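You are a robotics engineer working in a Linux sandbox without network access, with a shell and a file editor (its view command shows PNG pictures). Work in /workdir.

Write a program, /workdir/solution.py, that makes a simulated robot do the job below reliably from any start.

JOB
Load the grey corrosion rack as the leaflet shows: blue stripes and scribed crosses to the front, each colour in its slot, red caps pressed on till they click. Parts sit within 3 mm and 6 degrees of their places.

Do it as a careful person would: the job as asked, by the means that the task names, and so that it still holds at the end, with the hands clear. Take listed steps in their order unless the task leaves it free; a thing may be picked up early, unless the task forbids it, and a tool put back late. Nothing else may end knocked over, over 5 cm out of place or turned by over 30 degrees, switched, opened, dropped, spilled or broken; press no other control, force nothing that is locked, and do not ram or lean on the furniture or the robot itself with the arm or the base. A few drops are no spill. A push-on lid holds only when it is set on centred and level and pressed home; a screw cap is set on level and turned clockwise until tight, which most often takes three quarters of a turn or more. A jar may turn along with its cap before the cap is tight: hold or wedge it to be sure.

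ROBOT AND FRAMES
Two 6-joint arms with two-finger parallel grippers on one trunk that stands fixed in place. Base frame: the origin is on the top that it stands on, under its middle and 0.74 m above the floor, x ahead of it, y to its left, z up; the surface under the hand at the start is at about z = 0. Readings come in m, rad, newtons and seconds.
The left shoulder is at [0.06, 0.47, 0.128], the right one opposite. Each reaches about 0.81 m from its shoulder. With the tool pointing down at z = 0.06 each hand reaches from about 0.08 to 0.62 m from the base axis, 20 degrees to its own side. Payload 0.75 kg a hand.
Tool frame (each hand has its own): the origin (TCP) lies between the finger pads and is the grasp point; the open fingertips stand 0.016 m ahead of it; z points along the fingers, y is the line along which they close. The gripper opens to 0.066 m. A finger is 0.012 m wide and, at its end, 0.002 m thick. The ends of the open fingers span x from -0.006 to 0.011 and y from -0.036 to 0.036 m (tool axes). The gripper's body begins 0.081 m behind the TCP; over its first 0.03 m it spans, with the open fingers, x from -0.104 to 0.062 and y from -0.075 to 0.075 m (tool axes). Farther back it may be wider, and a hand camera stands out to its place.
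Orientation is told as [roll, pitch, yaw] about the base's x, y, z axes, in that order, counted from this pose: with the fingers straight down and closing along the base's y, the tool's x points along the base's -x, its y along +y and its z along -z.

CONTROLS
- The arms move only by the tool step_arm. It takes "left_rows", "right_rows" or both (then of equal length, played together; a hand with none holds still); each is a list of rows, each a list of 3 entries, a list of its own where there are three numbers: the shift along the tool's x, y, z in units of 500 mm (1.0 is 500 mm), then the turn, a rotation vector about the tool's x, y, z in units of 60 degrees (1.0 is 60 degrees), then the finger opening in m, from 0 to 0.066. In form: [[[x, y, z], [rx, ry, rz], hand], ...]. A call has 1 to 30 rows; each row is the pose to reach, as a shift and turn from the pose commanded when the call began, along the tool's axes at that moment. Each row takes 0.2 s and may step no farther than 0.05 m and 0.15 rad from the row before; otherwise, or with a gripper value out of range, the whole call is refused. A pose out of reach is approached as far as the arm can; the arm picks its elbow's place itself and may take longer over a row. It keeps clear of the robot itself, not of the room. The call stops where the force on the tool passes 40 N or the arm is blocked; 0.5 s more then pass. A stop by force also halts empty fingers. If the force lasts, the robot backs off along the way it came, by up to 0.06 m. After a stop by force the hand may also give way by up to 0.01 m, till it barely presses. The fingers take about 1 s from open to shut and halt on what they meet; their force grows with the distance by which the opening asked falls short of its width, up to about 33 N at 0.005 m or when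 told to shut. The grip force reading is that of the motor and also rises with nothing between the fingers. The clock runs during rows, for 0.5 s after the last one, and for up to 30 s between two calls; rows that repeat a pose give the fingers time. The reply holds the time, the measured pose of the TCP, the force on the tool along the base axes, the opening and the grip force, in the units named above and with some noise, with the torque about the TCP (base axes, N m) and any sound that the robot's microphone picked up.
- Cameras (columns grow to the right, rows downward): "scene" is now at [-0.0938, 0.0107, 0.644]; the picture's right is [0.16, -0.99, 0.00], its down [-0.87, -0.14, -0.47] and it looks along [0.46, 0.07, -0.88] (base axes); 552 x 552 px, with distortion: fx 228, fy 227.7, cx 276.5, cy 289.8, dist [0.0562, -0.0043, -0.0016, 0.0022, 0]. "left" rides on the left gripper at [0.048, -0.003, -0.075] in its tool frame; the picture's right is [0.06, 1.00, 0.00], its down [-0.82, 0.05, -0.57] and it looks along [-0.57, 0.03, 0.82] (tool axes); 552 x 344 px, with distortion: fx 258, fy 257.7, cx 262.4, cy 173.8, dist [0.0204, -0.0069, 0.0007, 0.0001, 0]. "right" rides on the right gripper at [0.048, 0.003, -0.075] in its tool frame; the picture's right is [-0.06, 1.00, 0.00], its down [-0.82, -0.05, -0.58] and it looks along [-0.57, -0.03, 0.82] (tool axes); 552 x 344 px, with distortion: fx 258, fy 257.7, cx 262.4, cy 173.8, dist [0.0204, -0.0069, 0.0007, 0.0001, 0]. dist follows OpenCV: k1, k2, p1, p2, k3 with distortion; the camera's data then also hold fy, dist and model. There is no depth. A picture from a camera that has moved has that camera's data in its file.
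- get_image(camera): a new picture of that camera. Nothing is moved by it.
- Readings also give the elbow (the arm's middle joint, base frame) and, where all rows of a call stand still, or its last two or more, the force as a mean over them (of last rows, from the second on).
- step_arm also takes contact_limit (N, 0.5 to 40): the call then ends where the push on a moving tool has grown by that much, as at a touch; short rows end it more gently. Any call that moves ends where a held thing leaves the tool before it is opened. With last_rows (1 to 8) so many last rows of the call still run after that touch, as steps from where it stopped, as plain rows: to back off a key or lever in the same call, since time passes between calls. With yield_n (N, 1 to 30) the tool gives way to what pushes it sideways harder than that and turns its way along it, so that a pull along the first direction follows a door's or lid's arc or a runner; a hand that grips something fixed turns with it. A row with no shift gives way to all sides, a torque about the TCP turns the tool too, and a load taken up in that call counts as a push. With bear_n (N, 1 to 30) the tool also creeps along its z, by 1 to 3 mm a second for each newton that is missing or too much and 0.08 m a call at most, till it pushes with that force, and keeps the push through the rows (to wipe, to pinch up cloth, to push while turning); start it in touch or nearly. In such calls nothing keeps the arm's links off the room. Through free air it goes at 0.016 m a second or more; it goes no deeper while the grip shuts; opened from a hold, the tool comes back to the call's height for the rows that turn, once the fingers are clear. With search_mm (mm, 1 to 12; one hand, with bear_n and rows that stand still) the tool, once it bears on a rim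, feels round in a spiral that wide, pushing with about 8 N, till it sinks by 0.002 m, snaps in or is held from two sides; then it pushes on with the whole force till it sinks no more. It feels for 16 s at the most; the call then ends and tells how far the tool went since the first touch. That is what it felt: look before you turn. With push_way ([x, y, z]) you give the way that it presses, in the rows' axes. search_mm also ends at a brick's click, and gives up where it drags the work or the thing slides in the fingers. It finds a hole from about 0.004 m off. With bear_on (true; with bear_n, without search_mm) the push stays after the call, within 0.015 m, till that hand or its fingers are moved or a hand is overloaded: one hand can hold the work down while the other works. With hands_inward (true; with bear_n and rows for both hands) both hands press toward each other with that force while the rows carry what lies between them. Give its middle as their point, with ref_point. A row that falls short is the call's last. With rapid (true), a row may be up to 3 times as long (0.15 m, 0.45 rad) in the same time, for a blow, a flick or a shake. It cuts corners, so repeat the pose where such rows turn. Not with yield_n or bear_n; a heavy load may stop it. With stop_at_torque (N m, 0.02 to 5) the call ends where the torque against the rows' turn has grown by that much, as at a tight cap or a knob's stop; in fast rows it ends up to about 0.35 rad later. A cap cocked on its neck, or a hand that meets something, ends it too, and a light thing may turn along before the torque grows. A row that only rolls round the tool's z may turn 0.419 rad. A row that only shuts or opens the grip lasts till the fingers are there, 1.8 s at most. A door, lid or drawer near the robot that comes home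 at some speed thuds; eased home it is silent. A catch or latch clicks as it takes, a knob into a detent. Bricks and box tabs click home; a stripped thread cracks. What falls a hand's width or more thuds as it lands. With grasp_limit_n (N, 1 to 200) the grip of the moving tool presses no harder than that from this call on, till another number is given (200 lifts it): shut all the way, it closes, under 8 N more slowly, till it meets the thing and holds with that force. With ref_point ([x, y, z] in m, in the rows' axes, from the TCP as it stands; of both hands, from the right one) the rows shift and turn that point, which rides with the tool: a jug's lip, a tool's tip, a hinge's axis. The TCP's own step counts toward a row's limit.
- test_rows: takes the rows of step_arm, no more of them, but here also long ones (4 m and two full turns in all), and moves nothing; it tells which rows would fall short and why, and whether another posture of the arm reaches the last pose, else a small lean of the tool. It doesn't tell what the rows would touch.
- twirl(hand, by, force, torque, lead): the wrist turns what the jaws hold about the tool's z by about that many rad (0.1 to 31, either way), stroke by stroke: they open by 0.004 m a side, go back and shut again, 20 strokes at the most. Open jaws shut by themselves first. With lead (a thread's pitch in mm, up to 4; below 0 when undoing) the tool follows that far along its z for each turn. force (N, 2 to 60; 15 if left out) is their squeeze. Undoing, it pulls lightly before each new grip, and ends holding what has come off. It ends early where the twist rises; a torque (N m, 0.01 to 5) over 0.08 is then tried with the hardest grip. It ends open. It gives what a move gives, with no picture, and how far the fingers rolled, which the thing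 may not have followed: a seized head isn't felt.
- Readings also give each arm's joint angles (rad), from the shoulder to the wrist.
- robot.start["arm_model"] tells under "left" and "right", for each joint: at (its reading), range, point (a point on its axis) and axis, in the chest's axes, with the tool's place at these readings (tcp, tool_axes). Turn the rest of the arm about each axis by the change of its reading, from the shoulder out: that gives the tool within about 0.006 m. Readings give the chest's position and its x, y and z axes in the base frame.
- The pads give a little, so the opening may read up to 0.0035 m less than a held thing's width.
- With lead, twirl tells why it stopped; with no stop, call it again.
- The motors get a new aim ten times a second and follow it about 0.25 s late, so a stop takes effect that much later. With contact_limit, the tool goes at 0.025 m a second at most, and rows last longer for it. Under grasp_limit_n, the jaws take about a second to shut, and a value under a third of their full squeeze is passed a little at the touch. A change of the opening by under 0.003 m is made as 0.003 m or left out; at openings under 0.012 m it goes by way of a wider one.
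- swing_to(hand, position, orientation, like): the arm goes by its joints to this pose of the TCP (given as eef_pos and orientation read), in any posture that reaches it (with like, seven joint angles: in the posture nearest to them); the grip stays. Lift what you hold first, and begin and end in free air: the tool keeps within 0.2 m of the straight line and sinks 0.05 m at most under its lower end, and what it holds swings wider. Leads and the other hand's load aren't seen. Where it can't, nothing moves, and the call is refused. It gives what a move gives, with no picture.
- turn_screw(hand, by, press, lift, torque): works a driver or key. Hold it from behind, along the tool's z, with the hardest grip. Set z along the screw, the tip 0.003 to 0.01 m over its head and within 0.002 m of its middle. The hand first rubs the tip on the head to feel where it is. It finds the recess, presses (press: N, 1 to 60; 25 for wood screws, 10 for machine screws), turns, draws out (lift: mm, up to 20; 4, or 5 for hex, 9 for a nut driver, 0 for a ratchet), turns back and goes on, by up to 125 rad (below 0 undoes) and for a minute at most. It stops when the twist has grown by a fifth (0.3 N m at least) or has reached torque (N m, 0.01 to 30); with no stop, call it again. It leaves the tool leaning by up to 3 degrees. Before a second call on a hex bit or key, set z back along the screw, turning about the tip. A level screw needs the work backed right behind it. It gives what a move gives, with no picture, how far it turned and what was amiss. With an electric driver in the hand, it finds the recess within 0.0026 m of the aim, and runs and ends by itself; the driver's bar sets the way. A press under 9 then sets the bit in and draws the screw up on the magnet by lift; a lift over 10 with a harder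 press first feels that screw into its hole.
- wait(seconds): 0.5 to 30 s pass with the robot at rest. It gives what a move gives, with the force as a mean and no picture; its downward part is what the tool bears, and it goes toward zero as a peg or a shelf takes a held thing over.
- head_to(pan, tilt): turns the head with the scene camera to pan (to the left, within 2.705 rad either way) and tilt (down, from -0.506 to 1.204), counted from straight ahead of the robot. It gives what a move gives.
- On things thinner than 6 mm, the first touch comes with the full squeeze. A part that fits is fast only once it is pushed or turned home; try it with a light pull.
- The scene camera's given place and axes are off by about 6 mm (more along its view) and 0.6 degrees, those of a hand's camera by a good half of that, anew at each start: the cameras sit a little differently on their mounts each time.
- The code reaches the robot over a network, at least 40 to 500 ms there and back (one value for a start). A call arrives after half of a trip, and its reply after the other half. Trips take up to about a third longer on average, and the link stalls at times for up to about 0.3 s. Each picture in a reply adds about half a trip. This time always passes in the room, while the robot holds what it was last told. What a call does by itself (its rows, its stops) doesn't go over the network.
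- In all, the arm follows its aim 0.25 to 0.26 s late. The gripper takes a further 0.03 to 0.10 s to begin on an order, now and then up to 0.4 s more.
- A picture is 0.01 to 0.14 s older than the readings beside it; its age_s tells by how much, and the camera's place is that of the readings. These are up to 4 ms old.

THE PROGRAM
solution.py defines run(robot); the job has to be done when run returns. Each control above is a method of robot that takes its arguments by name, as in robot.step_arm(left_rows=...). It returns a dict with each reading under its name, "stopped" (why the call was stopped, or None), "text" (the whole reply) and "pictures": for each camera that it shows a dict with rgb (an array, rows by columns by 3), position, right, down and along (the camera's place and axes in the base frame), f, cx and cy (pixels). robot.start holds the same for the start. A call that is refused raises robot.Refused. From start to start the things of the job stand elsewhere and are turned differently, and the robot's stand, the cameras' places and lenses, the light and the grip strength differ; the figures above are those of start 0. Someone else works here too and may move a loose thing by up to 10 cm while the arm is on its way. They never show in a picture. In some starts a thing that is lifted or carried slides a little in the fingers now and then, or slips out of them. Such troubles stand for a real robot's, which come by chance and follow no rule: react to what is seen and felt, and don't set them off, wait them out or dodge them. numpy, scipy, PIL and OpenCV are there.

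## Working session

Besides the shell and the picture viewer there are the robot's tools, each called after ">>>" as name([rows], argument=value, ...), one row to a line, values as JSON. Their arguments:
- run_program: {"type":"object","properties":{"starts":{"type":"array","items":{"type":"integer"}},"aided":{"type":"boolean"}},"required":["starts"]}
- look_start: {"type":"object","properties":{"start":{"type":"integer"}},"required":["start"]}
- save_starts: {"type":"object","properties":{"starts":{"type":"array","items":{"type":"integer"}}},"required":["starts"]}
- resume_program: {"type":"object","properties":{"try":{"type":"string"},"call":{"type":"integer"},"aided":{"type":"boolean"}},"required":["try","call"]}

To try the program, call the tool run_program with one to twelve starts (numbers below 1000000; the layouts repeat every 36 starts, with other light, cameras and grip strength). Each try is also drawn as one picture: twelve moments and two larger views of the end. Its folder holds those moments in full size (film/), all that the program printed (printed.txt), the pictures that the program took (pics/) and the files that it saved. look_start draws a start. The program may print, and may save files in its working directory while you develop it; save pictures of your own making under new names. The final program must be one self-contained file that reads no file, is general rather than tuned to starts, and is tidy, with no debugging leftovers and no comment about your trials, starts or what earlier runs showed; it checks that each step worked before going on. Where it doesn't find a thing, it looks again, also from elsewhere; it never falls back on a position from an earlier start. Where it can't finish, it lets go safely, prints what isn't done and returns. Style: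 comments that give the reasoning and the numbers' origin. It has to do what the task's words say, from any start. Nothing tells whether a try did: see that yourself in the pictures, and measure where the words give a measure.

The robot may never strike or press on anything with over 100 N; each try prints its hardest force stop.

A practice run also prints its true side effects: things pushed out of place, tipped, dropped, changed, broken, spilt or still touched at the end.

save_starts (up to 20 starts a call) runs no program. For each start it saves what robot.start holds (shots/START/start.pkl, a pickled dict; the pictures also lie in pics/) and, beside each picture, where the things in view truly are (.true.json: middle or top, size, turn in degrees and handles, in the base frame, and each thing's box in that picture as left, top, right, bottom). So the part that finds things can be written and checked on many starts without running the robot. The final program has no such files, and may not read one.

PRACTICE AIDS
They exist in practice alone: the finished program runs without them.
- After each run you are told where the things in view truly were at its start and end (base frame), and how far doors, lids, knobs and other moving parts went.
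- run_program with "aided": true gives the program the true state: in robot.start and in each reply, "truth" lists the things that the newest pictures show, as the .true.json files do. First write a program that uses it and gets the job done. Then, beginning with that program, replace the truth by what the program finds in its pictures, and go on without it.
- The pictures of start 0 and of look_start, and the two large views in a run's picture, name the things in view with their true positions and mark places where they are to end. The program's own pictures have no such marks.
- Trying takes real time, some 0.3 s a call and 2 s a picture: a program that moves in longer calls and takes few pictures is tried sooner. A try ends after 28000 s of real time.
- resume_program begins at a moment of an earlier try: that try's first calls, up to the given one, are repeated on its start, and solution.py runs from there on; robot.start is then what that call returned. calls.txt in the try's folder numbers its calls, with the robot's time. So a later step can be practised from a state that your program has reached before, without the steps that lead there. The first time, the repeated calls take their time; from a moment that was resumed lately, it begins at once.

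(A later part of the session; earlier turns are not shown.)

```bash
cd /workdir && cat src/p3_things.py; cat mo.sh; cat mo.py
```

```text
from p2_arm import *


# ----------------------------------------------------------------------------------------------
# Models of the things. All sizes were measured in close-up pictures and are written in mm.
# A thing's frame: z up from its foot, x to its rear, y to its left.
# ----------------------------------------------------------------------------------------------

class Shape:
    """Boxes and upright cones, with points sampled along the edges that show in a picture."""

    def __init__(self, step=3):
        self.step = step
        self.points, self.tangents = np.zeros((0, 3)), np.zeros((0, 3))
        self.boxes, self.cones = [], []

    def _add(self, points, tangents):
        self.points = np.vstack([self.points, points * MM])
        self.tangents = np.vstack([self.tangents, tangents])
        return self

    def line(self, a, b):
        a, b = np.array(a, float), np.array(b, float)
        n = max(1, round(np.linalg.norm(b - a) / self.step))
        return self._add(a + (np.arange(n)[:, None] + 0.5) / n * (b - a), [unit(b - a)] * n)

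    def rectangle(self, x0, x1, y0, y1, z):
        corners = [(x0, y0, z), (x1, y0, z), (x1, y1, z), (x0, y1, z)]
        for k in range(4):
            self.line(corners[k - 1], corners[k])
        return self

    def ring(self, x, y, z, r):
        a = np.linspace(0, 2 * np.pi, int(np.clip(2.5 * r, 10, 48)), endpoint=False)
        c, s = np.cos(a), np.sin(a)
        return self._add(np.c_[x + r * c, y + r * s, z + 0 * a], np.c_[-s, c, 0 * a])

    def box(self, x0, x1, y0, y1, z0, z1, edges=True):
        self.boxes.append(np.array([[x0, y0, z0], [x1, y1, z1]]) * MM)
        if edges:
            self.rectangle(x0, x1, y0, y1, z0).rectangle(x0, x1, y0, y1, z1)
            for x in (x0, x1):
                for y in (y0, y1):
                    self.line((x, y, z0), (x, y, z1))
        return self

    def cone(self, x, y, z0, r0, z1, r1=None):
        self.cones.append(np.array([x, y, z0, r0, z1, r0 if r1 is None else r1]) * MM)
        return self

    def socket(self, x, y, z0, z1, outer, inner):
        self.cone(x, y, z0, outer, z1).ring(x, y, z0, outer)
        return self.ring(x, y, z1, outer).ring(x, y, z1, inner)

    def finish(self):
        """Work out the corner points of each solid, and a ball round them all."""
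        a = np.linspace(0, 2 * np.pi, 16, endpoint=False)
        self.hulls = [np.array(np.meshgrid(*box.T)).reshape(3, -1).T for box in self.boxes]
        for x, y, z0, r0, z1, r1 in self.cones:
            self.hulls.append(np.vstack([np.c_[x + r * np.cos(a), y + r * np.sin(a), z + 0 * a]
                                         for r, z in ((r0, z0), (r1, z1))]))
        self.corners = np.vstack(self.hulls)
        self.middle = (self.corners.min(0) + self.corners.max(0)) / 2
        self.radius = np.linalg.norm(self.corners - self.middle, axis=1).max()
        return self

    def surface(self, step):
        """Points spread over the faces, at most `step` apart."""
        spread = lambda a, b: np.linspace(a, b, int(np.ceil(abs(b - a) / step)) + 1)
        found = []
        for low, high in self.boxes:
            grid = np.array(list(product(*map(spread, low, high))))
            found.append(grid[((grid == low) | (grid == high)).any(1)])
        for x, y, z0, r0, z1, r1 in self.cones:
            for z in spread(z0, z1):
                r = np.interp(z, (z0, z1), (r0, r1))
                a = spread(0, 2 * np.pi * r)[1:] / r
                found.append(np.c_[x + r * np.cos(a), y + r * np.sin(a), z + 0 * a])
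        return np.vstack(found)

    def edges(self, eye):
        """The fixed edges and the cones' outlines as seen from eye."""
        points, tangents = [self.points], [self.tangents]
        for x, y, z0, r0, z1, r1 in self.cones:
            way = eye[:2] - (x, y)
            cosine = (r0 + (r1 - r0) * (eye[2] - z0) / (z1 - z0)) / (np.hypot(*way) + 1e-9)
            n = round((z1 - z0) / (min(self.step, 3) * MM))
            if abs(cosine) < 1 and n > 0:
                for a in np.arctan2(way[1], way[0]) + np.arccos(cosine) * np.array([1, -1]):
                    low = np.array([x + r0 * np.cos(a), y + r0 * np.sin(a), z0])
                    high = np.array([x + r1 * np.cos(a), y + r1 * np.sin(a), z1])
                    points.append(low + (np.arange(n)[:, None] + 0.5) / n * (high - low))
                    tangents.append([unit(high - low)] * n)
        return np.vstack(points), np.vstack(tangents)

    def hides(self, points, eye, skin=0.3 * MM):
        """Which points lie behind a solid. The skin lets a solid's own edges show."""
        ray = eye - points
        ray[np.abs(ray) < 1e-9] = 1e-9
        hidden = np.zeros(len(points), bool)
        for low, high in self.boxes:
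            a, b = (low + skin - points) / ray, (high - skin - points) / ray
            hidden |= np.minimum(a, b).max(1).clip(0) < np.maximum(a, b).min(1).clip(None, 1)
        for x, y, z0, r0, z1, r1 in self.cones:
            a, b = (z0 + skin - points[:, 2]) / ray[:, 2], (z1 - skin - points[:, 2]) / ray[:, 2]
            t0, t1 = np.minimum(a, b).clip(0), np.maximum(a, b).clip(None, 1)
            slope, off = (r1 - r0) / (z1 - z0), points[:, :2] - (x, y)
            r, dr = r0 - skin + slope * (points[:, 2] - z0), slope * ray[:, 2]
            A, B = (ray[:, :2] ** 2).sum(1) - dr * dr, (off * ray[:, :2]).sum(1) - r * dr
            t = np.array([t0, t1, np.clip(-B / (A + 1e-15), t0, t1)])
            hidden |= (t0 < t1) & (((A * t + 2 * B) * t).min(0) + (off ** 2).sum(1) < r * r)
        return hidden

    def distance(self, points):
        """Distance of each point from the nearest solid, below 0 inside."""
        beyond = [np.maximum(low - points, points - high) for low, high in self.boxes]
        for x, y, z0, r0, z1, r1 in self.cones:
            z, slope = points[:, 2], (r1 - r0) / (z1 - z0)
            out = np.hypot(points[:, 0] - x, points[:, 1] - y) - r0 - slope * (z.clip(z0, z1) - z0)
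            beyond.append(np.stack([out / np.hypot(1, slope), z0 - z, z - z1], 1))
        beyond = np.array(beyond)
        return (np.sqrt((beyond.clip(0) ** 2).sum(2)) + beyond.max(2).clip(None, 0)).min(0)


RACK_TOP, TRAY_TOP = 23, 10
ROD_SEATS = [(70.2, 35), (70.2, -35)]
TUBE_SEATS = [(70.2, 112), (70.2, -112)]
REAR_BAR_X, FRONT_BAR_X, PEG_Y = -5.8, -71.8, 127
SLOT_Y = [90, 30, -30, -90]                                    # from the left, on bars and stand
TRAY_TUBES = [(82, 48), (82, -48)]
TRAY_FUNNELS = [(-4.3, 48), (-4.3, -48)]
TRAY_RODS = [(-79.6, -25), (-79.6, -74.5)]
STAND_ROWS = [32, -32]


def rack_shape():
    shape = Shape(5).box(-104.8, 104.8, -155, 155, 0, RACK_TOP - 1, edges=False)
    shape.rectangle(-104.8, 104.8, -155, 155, RACK_TOP - 0.8)       # middle of the 2 mm chamfer
    for x in (REAR_BAR_X, FRONT_BAR_X):
        for y in (PEG_Y, -PEG_Y):
            shape.cone(x, y, RACK_TOP, 4, 48.8).cone(x, y, 48.8, 4, 51.8, 2.7)
            shape.ring(x, y, RACK_TOP + 0.3, 4).ring(x, y, 51.8, 2.7)
    for x, y in ROD_SEATS:
        shape.socket(x, y, RACK_TOP + 0.3, 48.7, 11.35, 6.4)
    for x, y in TUBE_SEATS:
        shape.socket(x, y, RACK_TOP + 0.3, 50.8, 17.2, 12.4)
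    return shape


def tray_shape():
    shape = Shape(5).box(-114, 114, -99, 99, 0, TRAY_TOP, edges=False)
    shape.rectangle(-114, 114, -99, 99, TRAY_TOP)
    for x, y in TRAY_TUBES:
        shape.socket(x, y, TRAY_TOP, 24.6, 18, 14)
    for x, y in TRAY_RODS:
        shape.socket(x, y, TRAY_TOP, 27.4, 11.5, 8.2)
    for x, y in TRAY_FUNNELS:
        shape.socket(x, y, TRAY_TOP, 35, 10, 5.2)
    return shape


def stand_shape():
    shape = Shape(6).box(-50, 50, -124, 124, 0, 8)
    for x in STAND_ROWS:
        shape.box(x - 15.5, x + 15.5, -124, 124, 8, 30)
        for y in SLOT_Y:
            shape.rectangle(x - 2.5, x + 2.5, y - 26, y + 26, 30)
    return shape


def bar_shape():
    shape = Shape(4).box(-14.6, 15.4, -138, 138, 0, 22).ring(0, PEG_Y, 22, 4.5).ring(0, -PEG_Y, 22, 4.5)
    for y in SLOT_Y:
        shape.rectangle(-0.6, 5.0, y - 26, y + 26, 22)
    return shape


def panel_shape():
    """The cross on the front is 28 mm wide and 38 mm high; each of its lines has two edges."""
    shape = Shape().box(-1, 1, -25, 25, 0, 75)
    for way, edge in product((1, -1), (1.3, -1.3)):
        shape.line((-1, edge - 14 * way, 27.3), (-1, edge + 14 * way, 65.7))
    return shape


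def rod_shape():
    shape = Shape().cone(0, 0, 0, 5, 1.2, 6).cone(0, 0, 1.2, 6, 81).cone(0, 0, 81, 4, 94)
    return shape.ring(0, 0, 0.6, 5.6).ring(0, 0, 80.5, 6).ring(0, 0, 81, 4).ring(0, 0, 93.6, 3.7)


def cap_shape():
    """A groove runs round it below the dome."""
    shape = Shape(1).cone(0, 0, 0, 7.4, 16.5).cone(0, 0, 16.5, 7.4, 20, 4.8)
    return shape.ring(0, 0, 0, 7.4).ring(0, 0, 0, 4.6).ring(0, 0, 14.3, 7.4).ring(0, 0, 20, 4.8)


def tube_shape():
    shape = Shape().cone(0, 0, 0, 11, 1.2, 12).cone(0, 0, 1.2, 12, 100)
    return shape.ring(0, 0, 0.6, 11.6).ring(0, 0, 100, 12).ring(0, 0, 100, 9.6)


def funnel_shape():
    shape = Shape().cone(0, 0, 0, 4, 30).cone(0, 0, 30, 4, 62, 27).cone(0, 0, 62, 27, 72)
    return shape.ring(0, 0, 0, 4).ring(0, 0, 62, 27).ring(0, 0, 72, 27).ring(0, 0, 72, 25)


def leaflet_shape():
    return Shape(10).box(0, 8, -208, 208, 0, 315, edges=False).line((0, -208, 0), (0, 208, 0)) \
        .line((0, -208, 0), (0, -208, 315)).line((0, 208, 0), (0, 208, 315)) \
        .line((0, -208, 315), (0, 208, 315))


STANDING = np.eye(4)
NOWHERE = at(x=9.0)         # a thing that has gone astray is kept here, out of every way and view


def lying(tilt, height):
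    """Resting pose of a thing that has fallen over towards +x; its foot is at that height."""
    return pose(rot_y(tilt * DEG), (0, 0, height * MM))


def rolled(roll):
    """Pose of a bar that is rolled about its length, with its lowest edge on the top below."""
    T = pose(rot_y(roll * DEG)) @ at(*-BAR.shape.middle)
    return shifted(T, -UP * apply(T, BAR.shape.corners)[:, 2].min())


class Kind:
    def __init__(self, name, shape, colour, rests=(STANDING,), turned=False, swivel=180):
        self.name, self.shape, self.colour = name, shape.finish(), colour
        self.rests = rests          # the poses in which it can rest on a flat top
        self.skin = shape.surface(max(shape.radius / 14, 7 * MM))
        self.turned = turned        # the same all round its z axis
        self.swivel = swivel        # how far it may be turned from facing the robot, degrees



RACK = Kind("rack", rack_shape(), "grey", swivel=45)
TRAY = Kind("tray", tray_shape(), "cream", swivel=80)
STAND = Kind("stand", stand_shape(), "wood or panel", swivel=80)
LEAFLET = Kind("leaflet", leaflet_shape(), "white", [lying(30, 7)], swivel=45)
BAR = Kind("bar", bar_shape(), "white")
ROD = Kind("rod", rod_shape(), None, [STANDING, lying(90, 6)], turned=True)
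CAP = Kind("cap", cap_shape(), "red", [STANDING, lying(90, 7.4)], turned=True)
TUBE = Kind("tube", tube_shape(), None, [STANDING, lying(90, 12)], turned=True)
FUNNEL = Kind("funnel", funnel_shape(), "orange", [STANDING, lying(69.6, 3.75)], turned=True)
PANEL = Kind("panel", panel_shape(), "panel", [lying(90, 1), lying(-90, 1)])
VIVID = (CAP, FUNNEL, PANEL)        # kinds that have to show their colour to count as seen


class Thing:
    """A thing rests on the table, or moves with its carrier: another thing, or an arm."""

    def __init__(self, kind, T, carrier=None, colour=None):
        self.kind, self.shape, self.colour = kind, kind.shape, colour or kind.colour
        self.carrier, self.local = carrier, T
        self.seat = None
        self.doubt = 0.0            # how far its place may be off
        self.askew = False          # in its seat, but not home
        self.clicked = False
        self.last_seen = None       # where it was before it went astray
        self.haunts = {}            # the seats that it has been in or on its way to, and its pose there
        self.failures = []          # arm, grasp and seat of each move of it that went wrong

    @property
    def T(self):
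        return self.local if self.carrier is None else self.carrier.T @ self.local

    @T.setter
    def T(self, T):
        self.local = T if self.carrier is None else inv(self.carrier.T) @ T

    @property
    def middle(self):
        return apply(self.T, self.shape.middle)

    @property
    def astray(self):
        return self.middle[0] > NOWHERE[0, 3] / 2

    def put(self, T, carrier=None, seat=None):
        self.carrier, self.seat, self.askew = carrier, seat, False
        self.T = T
        if seat:
            self.haunts[seat] = self.local

    def off_home(self, T):
        """Is T too far from the thing's pose in its seat? The job allows 3 mm and 6 degrees; the
        thing cannot truly lie deeper than its seat lets it."""
        shift = inv(self.T)[:3, :3] @ (apply(T, self.shape.middle) - self.middle)
        turn = angle(T[:3, 2], self.T[:3, 2]) if self.kind.turned else np.linalg.norm(difference(self.T, T)[3:])
        return exceeds(np.r_[shift[:2], max(shift[2], 0), turn], 2.9, 5.7)

    def __str__(self):
        return f"{self.colour} panel" if self.kind is PANEL else self.kind.name


# A pose of a thing relative to its carrier, how deep it is stuck in there, and a cost for using it.
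Place = namedtuple("Place", "local depth cost", defaults=[0.0])


class Seat:
    """Where a thing of some kind belongs. It is let go at one of the entries and ends at `home`."""

    def __init__(self, kind, carrier, local, depth, colour=None, entries=None):
        self.kind, self.carrier, self.colour = kind, carrier, colour or kind.colour
        self.home = Place(local, depth * MM)
        self.entries = entries or [self.home]

    def pose(self, local=None):
        base = STANDING if self.carrier is None else self.carrier.T
        return base @ (self.home.local if local is None else local)


def socket(kind, carrier, xy, floor, rim):
    return Seat(kind, carrier, at(xy[0] * MM, xy[1] * MM, floor * MM), rim - floor)


def cap_seat(rod):
    """The cap slides 12 mm down the rod's tip freely; the last millimetre is the click."""
    return Seat(CAP, rod, at(z=81 * MM), 13, entries=[Place(at(z=82 * MM), 12 * MM)])


def funnel_seat(tube):
    """The cone is as wide as the tube's bore 38.4 mm above the end of the spout. It is let go a
    little higher, as it would wedge if it were pressed in."""
    return Seat(FUNNEL, tube, at(z=61.6 * MM), 38.4, entries=[Place(at(z=62.2 * MM), 37.8 * MM)])


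def slot(bar, y, colour):
    """A panel rests 17 mm deep in its slot and leans back by 21 degrees. One that leans less goes
    in only part of the way and slides home when it is let go; this gives the hand more room."""
    def leaning(lean, depth):
        return pose(rot_y(lean * DEG), (2.2 * MM, y * MM, 22 * MM)) @ at(z=-depth * MM)
    entries = [Place(leaning(lean, depth), depth * MM, cost)
               for lean, depth, cost in ((17, 15, 0), (9, 9, 0.7), (4.5, 6.7, 1.5), (0, 5.2, 2.8))]
    return Seat(PANEL, bar, leaning(21.3, 16.9), 16.9, colour, entries)


# The robot's own parts, measured by looking at one hand with the other's camera.
# Cross-sections of a finger in the tool frame: z, x from, x to, inner and outer face (from the pad).
FINGER = np.array([(16, -1.5, 8.5, 0, 2), (0, -7, 13, 0, 8.5), (-20, -16, 16.5, 2.5, 20),
                   (-42, -26, 27, 4, 25), (-55, -25, 24, 4, 25), (-72, -18, 18, 4, 25)])
PAD_MIDDLE_X, FINGERTIP_Z = 3.5 * MM, 16 * MM


def finger_shape(side):
    shape, levels = Shape(), [16, 13, 9, 4, -2, -8, -14, -21, -28, -35, -56, -72]
    for high, low in zip(levels, levels[1:]):
        x0, x1, y0, y1 = (np.interp((high + low) / 2, FINGER[::-1, 0], c) for c in FINGER[::-1, 1:].T)
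        shape.box(x0, x1, *sorted((side * y0, side * y1)), low, high, edges=False)
    return shape


def hand_shape():
    shape = Shape().cone(0, 0, -235, 40, -130)                  # wrist
    for box in ((-18, 18, -75, 75, -95, -72),                   # rail
                (-35, 20, -30, 30, -130, -95),                  # motor
                (-104, -35, -22, 22, -137, -97),                # unused camera on its bracket
                (20, 62, -22, 22, -92, -72)):                   # the hand's camera
        shape.box(*box, edges=False)
    return shape


def mount_shape():
    """The arms' bases, with the room that the robot keeps round their plates, and the head's pole."""
    shape = Shape().cone(40, 0, 0, 60, 100).box(-150, 50, -30, 30, 100, 350, edges=False)
    for y in (470, -470):
        shape.cone(60, y, 0, 114, 25).cone(60, y, 25, 75, 165)
    return shape


FINGERS = {side: Kind("finger", finger_shape(side), "black") for side in (1, -1)}
HAND = Kind("hand", hand_shape(), "black")
FOREARM_LINK = Kind("forearm", Shape().cone(0, 0, -30, 35, 300), "black")
UPPER_LINK = Kind("upper arm", Shape().cone(30, 0, 0, 55, 300), "black")
MOUNTS = Kind("mounts", mount_shape(), "black")


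def arm_parts(arm, q, gap):
    """The kind and pose of each part of the arm, from the fingers back."""
    T = arm.true_pose(q)
    points, turn = chain(arm.hand, q)[1], rot_z(q[0])
    return [(FINGERS[side], T @ at(y=side * gap / 2)) for side in FINGERS] + [
        (HAND, T), (FOREARM_LINK, pose(turn @ rot_y(q[1] + q[2]), points[2])),
        (UPPER_LINK, pose(turn @ rot_y(q[1]), points[0]))]


def body(arm, q=None):
    """The arm as a list of things, to stand in the other arm's way or view."""
    return [Thing(kind, T) for kind, T in arm_parts(arm, arm.q if q is None else q, arm.gap)]
#!/bin/bash
python mo.py "$@" | sed -E 's/ +/ /g; s/\[ /[/; s/\. /  /g; s/ +/ /g; s/ x / /; s/ panel//' | cut -c1-120
"""Benchmark of make_out on the first look after each drop. mo.py build | mo.py [filter...] [-v]"""
from rp import *
import re,multiprocessing as mp
def build(run):
    d=f'runs/{run}'; O=load_core(d+'/core_used.py'); O.print=lambda *a:None; out=[]
    tr=open(d+'/trace.txt').read().split('\n'); cks=sorted(int(f[-8:-4]) for f in glob.glob(d+'/ck*.pkl')); L=read_log(d)
    last=0; rec=None; seen=set()
    for l in tr:
        if 'RECOVER' in l: rec=int(l.split()[0]); seen=set()
        m=re.search(r'^\s*(\d+)\s+\d+\s+make_out (.*?) (\d\.\d\d) \[(.*?)\]',l)
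        if m:
            n=int(m[1]); name=m[2]
            if name not in seen and rec and n-rec<30 and len(seen)==0:
                calls=[]
                for k in range(n,rec,-1):
                    if L[k][0]=='get_image':
                        if L[k][1]['camera']=='scene' or len(calls)==3: break
                        calls.insert(0,k)
                out.append((run,rec,calls,name,float(m[3]),np.array(m[4].split(),float)))
            seen.add(name)
    return out
def case(c):
    run,rec,calls,name,s0,p0=c; d=f'runs/{run}'; r=Replay(d,0); L=r.L
    j,a=load(C,f'{d}/ck{rec:04d}.pkl',r); V=[]
    for arm in j.arms:
        if arm.held and str(arm.held)==name: j.drop(arm.held); arm.held=None
    t=next((t for t in j.lost if str(t)==name),None)
    if t is None: return None
    j.drop(t)
    for call in calls:
        r.n=call-1; rep=[e[2] for e in L[:call] if isinstance(e[2],dict) and 'left_eef_pos' in e[2]][-1]
        for arm in j.arms: arm.read(rep)
        V.append(j.picture(next(a for a in j.arms if a.hand==L[call][1]['camera'])))
    r.L=None; return j,V,t,np.r_[t.last_seen[:2],min(t.last_seen[2],.05)]
def get(i):
    f=f'/tmp/mo/{i}.pkl'; return load(C,f)
def one(i):
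    c=CASES[i]
    if not os.path.exists(f'/tmp/mo/{i}.pkl'): return '',[]
    j,V,t,spot=get(i); t0=time.time(); s=j.make_out(V,t,spot); p=t.middle*1e3
    txt=f'{i:2d} {c[0][2:].replace("_start","/"):5s} {c[3]:12s} {c[4]:.2f}->{s:.2f} {str(p.round()):20s} {t.T[:3,2].round(2).tolist()} x{t.T[:3,0].round(1).tolist() if t.kind is C.PANEL else ""} {"seat" if t.seat else ""} {"askew" if t.askew else ""} moved {np.linalg.norm(p-c[5]):.0f} {time.time()-t0:.0f}s'
    h=70 if t.kind is not C.BAR else 140
    return txt,[cv2.resize(zoom(v,j.things,t.middle if s else spot,h,3 if h<100 else 2,only=[t],lab=f'{i}'),(270,270),interpolation=cv2.INTER_AREA) for v in V]+[np.zeros((270,270,3),np.uint8)]*(3-len(V))
if sys.argv[1:2]==['build']:
    os.makedirs('/tmp/mo',exist_ok=True); CASES=pickle.load(open('v/mo.pkl','rb')) if os.path.exists('v/mo.pkl') else []
    new=[c for run in sys.argv[2:] for c in build(run)]; sys.modules['core']=C
    for c in new:
        x=case(c)
        if x:
            for v in x[1]: v.layers={}
            save(C,x,f'/tmp/mo/{len(CASES)}.pkl',x[0].robot); CASES.append(c)
    pickle.dump(CASES,open('v/mo.pkl','wb')); print(len(CASES))
else:
    CASES=pickle.load(open('v/mo.pkl','rb'))
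    if __name__=='__main__':
        a=[x for x in sys.argv[1:] if x!='-v']; I=[i for i,c in enumerate(CASES) if str(i) in a or any(x in c[3] for x in a) or not a]
        with mp.Pool(2) as p: R=p.map(one,I,1)
        print('\n'.join(r[0] for r in R))
        if '-v' in sys.argv: mont([im for r in R for im in r[1]],'v/a.png',6,1)
```

```bash
cd /workdir && ./mo.sh bar -v; cat src/p4_vision.py | sed -n 1,270p
```

```text
 6 5/14 bar 0.57->0.76 [183 44 13.] [0.02, -0.0, 1.0] moved 8 12s
 7 5/14 bar 0.41->0.64 [253 -122 38.] [-0.03, 0.04, 1.0] moved 37 17s
12 5/15 bar 0.83->0.87 [374 388 11.] [-0.0, 0.0, 1.0] moved 9 13s
22 5/16 bar 0.81->0.85 [490 350 11.] [-0.0, 0.0, 1.0] moved 1 12s
30 5/17 bar 0.73->0.87 [504 217 11.] [-0.0, 0.0, 1.0] moved 60 12s
38 5/18 bar 0.91->0.87 [573 343 11.] [-0.0, -0.0, 1.0] moved 1 10s
39 5/18 bar 0.93->0.85 [442 305 11.] [0.0, 0.0, 1.0] moved 1 12s
48 5/19 bar 0.95->0.84 [550 239 13.] [-0.07, 0.02, 1.0] moved 1 11s
56 5/20 bar 0.46->0.83 [285 -113 63.] [-0.02, -0.0, 1.0] seat askew moved 26 19s
66 5/21 bar 0.43->0.81 [458 223 15.] [0.95, -0.31, -0.0] moved 25 13s
67 5/21 bar 0.38->0.71 [454 219 20.] [-0.26, 0.09, 0.96] moved 13 12s
68 5/21 bar 0.45->0.70 [452 214 20.] [-0.27, 0.07, 0.96] moved 24 12s
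76 9/0 bar 0.86->0.77 [375 459 12.] [-0.0, -0.0, 1.0] moved 0 11s
77 9/0 bar 0.90->0.82 [362 461 15.] [0.97, 0.23, -0.0] moved 24 11s
78 9/0 bar 0.91->0.79 [363 460 15.] [0.97, 0.23, -0.0] moved 23 11s
79 9/0 bar 0.93->0.76 [362 463 15.] [-0.97, -0.24, -0.0] moved 16 10s
80 9/0 bar 0.94->0.74 [362 463 15.] [-0.97, -0.23, -0.0] moved 16 10s
from p3_things import *


# ----------------------------------------------------------------------------------------------
# Pictures: colours, and fitting the models' edges to them
# ----------------------------------------------------------------------------------------------

PANEL_COLOURS = ("red", "yellow", "green", "black")


def ramp(x, low, high):
    return np.clip((x - low) / (high - low), 0, 1)


class View:
    def __init__(self, picture):
        self.height, self.width = picture["rgb"].shape[:2]
        self.focal = np.array([picture["f"], picture.get("fy", picture["f"])])
        self.centre = np.array([picture["cx"], picture["cy"]])
        self.distortion = np.array(picture.get("dist", np.zeros(5)), float)
        U, _, V = np.linalg.svd(np.c_[picture["right"], picture["down"], picture["along"]])
        self.T = pose(U @ V, picture["position"])
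        self.rgb = cv2.GaussianBlur(picture["rgb"].astype(np.float32), (0, 0), 0.7)
        self.dx = cv2.Sobel(self.rgb, -1, 1, 0, scale=1 / 8)
        self.dy = cv2.Sobel(self.rgb, -1, 0, 1, scale=1 / 8)
        self.free = np.ones((self.height, self.width), bool)
        self.colours, self.layers = {}, {}
        self.limbs = []             # parts of the other arm, which may hide things

    @property
    def eye(self):
        return self.T[:3, 3]

    def pixels(self, points):
        """Pixels of points given in the camera's frame."""
        x, y = np.clip(points[:, :2] / points[:, 2:].clip(1e-3), -2, 2).T
        k1, k2, p1, p2, k3 = self.distortion
        r = x * x + y * y
        gain = 1 + r * (k1 + r * (k2 + r * k3))
        return np.stack([x * gain + 2 * p1 * x * y + p2 * (r + 2 * x * x),
                         y * gain + 2 * p2 * x * y + p1 * (r + 2 * y * y)], 1) * self.focal + self.centre

    def project(self, points):
        return self.pixels(apply(inv(self.T), np.reshape(points, (-1, 3))))

    def rays(self, uv):
        K = np.array([[self.focal[0], 0, self.centre[0]], [0, self.focal[1], self.centre[1]], UP])
        xy = cv2.undistortPoints(np.array(uv, float).reshape(-1, 1, 2), K, self.distortion)[:, 0]
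        return np.c_[xy, np.ones(len(xy))] @ self.T[:3, :3].T

    def on_level(self, uv, z):
        """Where the pixels' rays meet the level z."""
        rays = self.rays(uv)
        return self.eye + rays * (z - self.eye[2]) / rays[:, 2:].clip(None, -1e-3)

    def lookup(self, image, uv):
        u, v = np.round(uv[..., 0]).astype(int), np.round(uv[..., 1]).astype(int)
        return image[v.clip(0, self.height - 1), u.clip(0, self.width - 1)]

    def sees(self, uv, border=2):
        inside = (uv >= border) & (uv < (self.width - 1 - border, self.height - 1 - border))
        return inside.all(-1) & self.lookup(self.free, uv)

    def paint(self, hulls, grow=0):
        """Mask of the convex bodies with these corner points."""
        mask = np.zeros((self.height, self.width), np.uint8)
        for corners in hulls:
            points = apply(inv(self.T), corners)
            if points[:, 2].max() > 0.01:
                outline = cv2.convexHull(np.round(self.pixels(points) * 8).astype(np.int32))
                cv2.fillConvexPoly(mask, outline, 1, shift=3)
        if grow:
            mask = cv2.dilate(mask, cv2.getStructuringElement(cv2.MORPH_ELLIPSE, (2 * grow + 1,) * 2))
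        return mask > 0

    def covered_by(self, things, grow=0):
        return self.paint([apply(t.T, hull) for t in things for hull in t.shape.hulls], grow)

    def without(self, things):
        """This picture with the things blanked out."""
        view = copy(self)
        view.free, view.layers = self.free & ~self.covered_by(things, 1), {}
        return view

    def mask_fingers(self, tcp, gap, grow):
        hulls = []
        for side in (1, -1):
            sections = [[(x, side * (gap / 2 + y), s[0]) for x in s[1:3] for y in s[3:5]]
                        for s in FINGER * MM]
            hulls += [apply(tcp, a + b) for a, b in zip(sections, sections[1:])]
        self.free = ~self.paint(hulls, grow)

    def set_colours(self, table):
        """Colours are judged as ratios to the table's, which takes out cast and exposure.
        The bounds lie between the clusters that the things' pixels form in these ratios."""
        r, g, b = np.moveaxis(np.log((self.rgb + 4) / (table + 4)), -1, 0).astype(np.float32)
        u, v, light = r - g, g - b, np.log((self.rgb.sum(-1) + 12) / (table.sum() + 12))
        c = self.colours
        c["red"] = ramp(u, 0.25, 0.65) * ramp(0.45 * u - v, -0.1, 0.05)
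        c["orange"] = ramp(u - 0.2 * v, 0.27, 0.4) * ramp(v - 0.45 * u, 0, 0.15) * ramp(u + v, 0.7, 1.1)
        c["yellow"] = ramp(v, 0.5, 0.9) * ramp(-u, -0.5, -0.38)
        c["green"] = ramp(-u, 0.15, 0.45) * ramp(v, 0, 0.15)
        c["blue"] = ramp(-v, 0.22, 0.4)
        c["black"] = ramp(-light, 0.8, 1.2) * ramp(-np.hypot(u, v), -0.55, -0.4)
        c["grey"] = ramp(-v, 0.025, 0.07) * ramp(-light, 0.08, 0.25) * ramp(light, -1.5, -1.2)
        c["cream"] = ramp(u + v, 0.06, 0.12) * ramp(-u - v, -0.4, -0.3) * ramp(light, -0.3, -0.1)
        c["white"] = ramp(light, -0.1, 0.4)
        c["bright"] = ramp(light, 0.12, 0.28)
        c["panel"] = np.max([c[name] for name in PANEL_COLOURS], 0)
        c["wood or panel"] = np.maximum(c["panel"], ramp(u + v, 0.2, 0.4) * ramp(-light, 0.2, 0.5))

    def edges_of(self, thing, others):
        """The thing's edge points that show: in the base frame, as pixels, and their normals."""
        T = thing.T
        points, tangents = thing.shape.edges(apply(inv(T), self.eye))
        points, tangents = apply(T, points), tangents @ T[:3, :3].T
        uv = self.project(points)
        shown = self.sees(uv) & ((points - self.eye) @ self.T[:3, 2] > 0.02)
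        way = thing.middle - self.eye
        reach = thing.shape.radius / np.linalg.norm(way)
        for other in {thing, *others, *self.limbs}:
            to_other = other.middle - self.eye
            if angle(way, to_other) < 1.5 * (reach + other.shape.radius / np.linalg.norm(to_other)):
                back = inv(other.T)
                shown[shown] = ~other.shape.hides(apply(back, points[shown]), apply(back, self.eye))
        along = self.project(points[shown] + tangents[shown] * 1e-4) - uv[shown]
        along /= np.linalg.norm(along, axis=1, keepdims=True) + 1e-12
        return points[shown], uv[shown], along[:, ::-1] * (1, -1)

    def without_edges(self, things):
        """This picture with a band of 2 pixels each side of the things' edges blanked out."""
        view, known = copy(self), np.zeros(self.free.shape, np.uint8)
        for thing in things + self.limbs:
            known |= cv2.morphologyEx(self.covered_by([thing]).astype(np.uint8), cv2.MORPH_GRADIENT, np.ones((4, 4)))
            for uv, (nx, ny) in zip(*self.edges_of(thing, things)[1:]):
                cv2.line(known, *[tuple(np.round(uv + (s * ny, -s * nx)).astype(int).tolist()) for s in (3, -3)], 1, 3)
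        view.free, view.layers = self.free & (known == 0), {}
        return view

    def unexplained(self, things):
        """Mask of the sharp edges that none of the things accounts for."""
        flat = [t for t in things if t.kind in (RACK, TRAY)]
        known = self.covered_by([t for t in things + self.limbs if t not in flat], 3)
        known |= cv2.dilate((~self.without_edges(flat).free).astype(np.uint8), np.ones((5, 5))) > 0
        sharp = (np.sqrt((self.dx ** 2 + self.dy ** 2).mean(-1)) > 5) & ~known
        return cv2.morphologyEx(sharp.astype(np.uint8), cv2.MORPH_CLOSE, np.ones((5, 5))) > 0

    def match(self, uv, normals, reach):
        """For each edge point: how far along its normal the picture's edge lies, and a weight."""
        offsets = np.arange(-reach - 1, reach + 1.01, 0.5)
        spots = uv[:, None] + offsets[:, None] * normals[:, None]
        slope = 0
        for k in (-1, 0, 1):
            grid = (spots + k * normals[:, None, ::-1] * (1, -1)).astype(np.float32)
            for image, n in ((self.dx, normals[:, None, :1]), (self.dy, normals[:, None, 1:])):
                slope = slope + cv2.remap(image, grid, None, cv2.INTER_LINEAR) * n / 3
        slope = np.sqrt((slope ** 2).mean(-1)) * self.sees(spots, 1)
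        before, mid, after = slope[:, :-2], slope[:, 1:-1], slope[:, 2:]
        peak = (mid >= before) & (mid > after) & (before > 0) & (after > 0)
        best = (peak * mid / (mid + 6) * np.exp(-(offsets[1:-1] / reach) ** 2)).argmax(1)
        peak, a, b, c = (x[np.arange(len(best)), best] for x in (peak, before, mid, after))
        miss = offsets[best + 1] + 0.25 * (a - c) / np.minimum(a - 2 * b + c, -1e-6)
        # The grain gives slopes of up to about 1.5 grey levels a pixel.
        return miss * peak, peak * (b > 1.5) * b * b / (b * b + 9)

    def evidence(self, colour, blur):
        """Four images for correlation: edge direction (doubled angle) and the colour's slope."""
        if (colour, blur) not in self.layers:
            power = (self.dx ** 2 + self.dy ** 2).mean(-1) + 1e-6
            weight = 1 / ((np.sqrt(power) + 3) * np.sqrt(power))
            layers = [(self.dx ** 2 - self.dy ** 2).mean(-1) * weight,
                      (2 * self.dx * self.dy).mean(-1) * weight]
            for order in ((1, 0), (0, 1)):
                layers.append(cv2.Sobel(self.colours[colour], cv2.CV_32F, *order, scale=3 / 8)
                              if colour else 0 * weight)
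            image = np.dstack(layers).astype(np.float32) * self.free[..., None]
            self.layers[colour, blur] = cv2.GaussianBlur(image, (0, 0), blur) * np.float32(blur ** 0.5)
        return self.layers[colour, blur]

    def best_shift(self, group, others, reach):
        """The shift in the picture that lays the group's edges best on it, and a score."""
        found = [self.edges_of(thing, others) for thing in group]
        uv, normals = np.vstack([f[1] for f in found]), np.vstack([f[2] for f in found])
        if len(uv) < 8:
            return 0.0, np.zeros(2)
        # On the outline, the thing's colour has to grow towards the inside.
        mask = self.covered_by(group).astype(np.float32)
        inward = self.lookup(mask, uv + 2 * normals) - self.lookup(mask, uv - 2 * normals)
        nx, ny = normals.T
        spots = np.round(uv).astype(int)
        low, size = spots.min(0), np.ptp(spots, axis=0) + 1
        kernel = np.zeros((size[1], size[0], 4), np.float32)
        np.add.at(kernel, tuple((spots - low).T[::-1]),
                  np.c_[nx * nx - ny * ny, 2 * nx * ny, inward * nx, inward * ny] / (len(uv) + 10))
        image = self.evidence(group[0].colour, int(1 + size.max() / 130))
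        image = cv2.copyMakeBorder(image, *[reach] * 4, cv2.BORDER_CONSTANT)
        window = image[low[1]:low[1] + size[1] + 2 * reach, low[0]:low[0] + size[0] + 2 * reach]
        _, score, _, spot = cv2.minMaxLoc(cv2.matchTemplate(window, kernel, cv2.TM_CCORR))
        return score, np.array(spot, float) - reach


def search(view, group, others, reach, yaws=(0,)):
    """Slide and turn the group's first thing on its level to where it fits the picture best."""
    thing = group[0]
    start, middle = thing.T, thing.middle
    pixels = int(np.clip(reach * view.focal[0] / np.linalg.norm(middle - view.eye), 3, 120))
    results = []
    for yaw in yaws:
        thing.T = at(*middle, yaw) @ at(*-middle) @ start
        score, shift = view.best_shift(group, others, pixels)
        step = view.on_level(view.project(middle) + shift, middle[2])[0] - middle
        results.append((score, shifted(thing.T, step)))
    score, thing.T = max(results, key=lambda result: result[0])
    return score


def sweep(views, thing, others, pads, count=3):
    """The few poses of a held thing that fit the pictures best, of all to which it can slide
    (10 mm) and swing between the pads. The steps move no point of it by more than 2 mm."""
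    extent = np.linalg.norm(apply(inv(pads) @ thing.T, thing.shape.corners), axis=1).max()
    swings, slides = np.arange(-12, 13) * min(2 * MM / extent, 3 * DEG), np.arange(-5, 6) * 2 * MM
    moves = np.array([pose(rot_y(a), (x, 0, z)) for a, x, z in product(swings, slides, slides)])
    moves, score = pads @ moves @ inv(pads), np.zeros(len(moves))
    for view in views:
        points, _, normals = view.edges_of(thing, others)
        every = len(points) // 150 + 1
        points, (nx, ny) = points[::every], normals[::every].T
        moved = points @ moves[:, :3, :3].transpose(0, 2, 1) + moves[:, None, :3, 3]
        blur = int(1.5 + 0.5 * MM * view.focal[0] / np.linalg.norm(thing.middle - view.eye))
        found = view.lookup(view.evidence(None, blur), view.project(moved).reshape(len(moves), -1, 2))
        score += (found[..., 0] @ (nx * nx - ny * ny) + found[..., 1] @ (2 * nx * ny)) / (len(points) + 20)
    peaks = np.flatnonzero(maximum_filter(score.reshape(len(swings), len(slides), -1), 3).ravel() == score)
    return [moves[k] @ thing.T for k in peaks[np.argsort(-score[peaks])[:count]]]


def fit(views, group, others, frame, spread, reaches=(4, 3, 2, 1.5, 1.5), expected=None):
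    """Move the group's first thing till the edges lie on those in the pictures (Gauss-Newton,
    with outliers weighted down). It is expected at `expected`, give or take `spread` in the axes
    of `frame`. Returns the share of the edge points that were found, and the information matrix."""
    thing = group[0]
    expected = thing.T if expected is None else expected
    x = difference(frame, thing.T @ inv(expected) @ frame)
    prior = np.diag(1 / np.array(spread) ** 2)
    share, information = 0.0, prior * 0
    for reach in reaches:
        rows, misses, weights = [], [], []
        for view in views:
            for member in group:
                points, uv, normals = view.edges_of(member, others)
                if len(points):
                    miss, weight = view.match(uv, normals, reach)
                    moves = [nudged(frame, step) @ inv(frame) for step in np.eye(6) * 1e-5]
                    rows.append(np.array([((view.project(apply(move, points)) - uv) * normals).sum(1)
                                          for move in moves]).T / 1e-5)
                    misses.append(miss)
                    weights.append(weight)
        if not rows:
            return 0.0, prior * 0
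        J, miss, weight = np.vstack(rows), np.concatenate(misses), np.concatenate(weights)
        step = np.zeros(6)
        for k in range(5):
            scale = max(reach / (2 + k), 0.5)
            # Neighbouring points share their errors, so each counts for less than one.
            w = 0.3 * weight / (1 + ((miss - J @ step) / scale) ** 2) ** 2 / scale ** 2
            information = J.T @ (J * w[:, None])
            step = np.linalg.solve(information + prior, J.T @ (w * miss) - prior @ x)
        x += step
        thing.T = nudged(frame, x) @ inv(frame) @ expected
        share = ((weight > 0.25) & (np.abs(miss - J @ step) < 1)).sum() / (len(miss) + 5)
    return share, information
```

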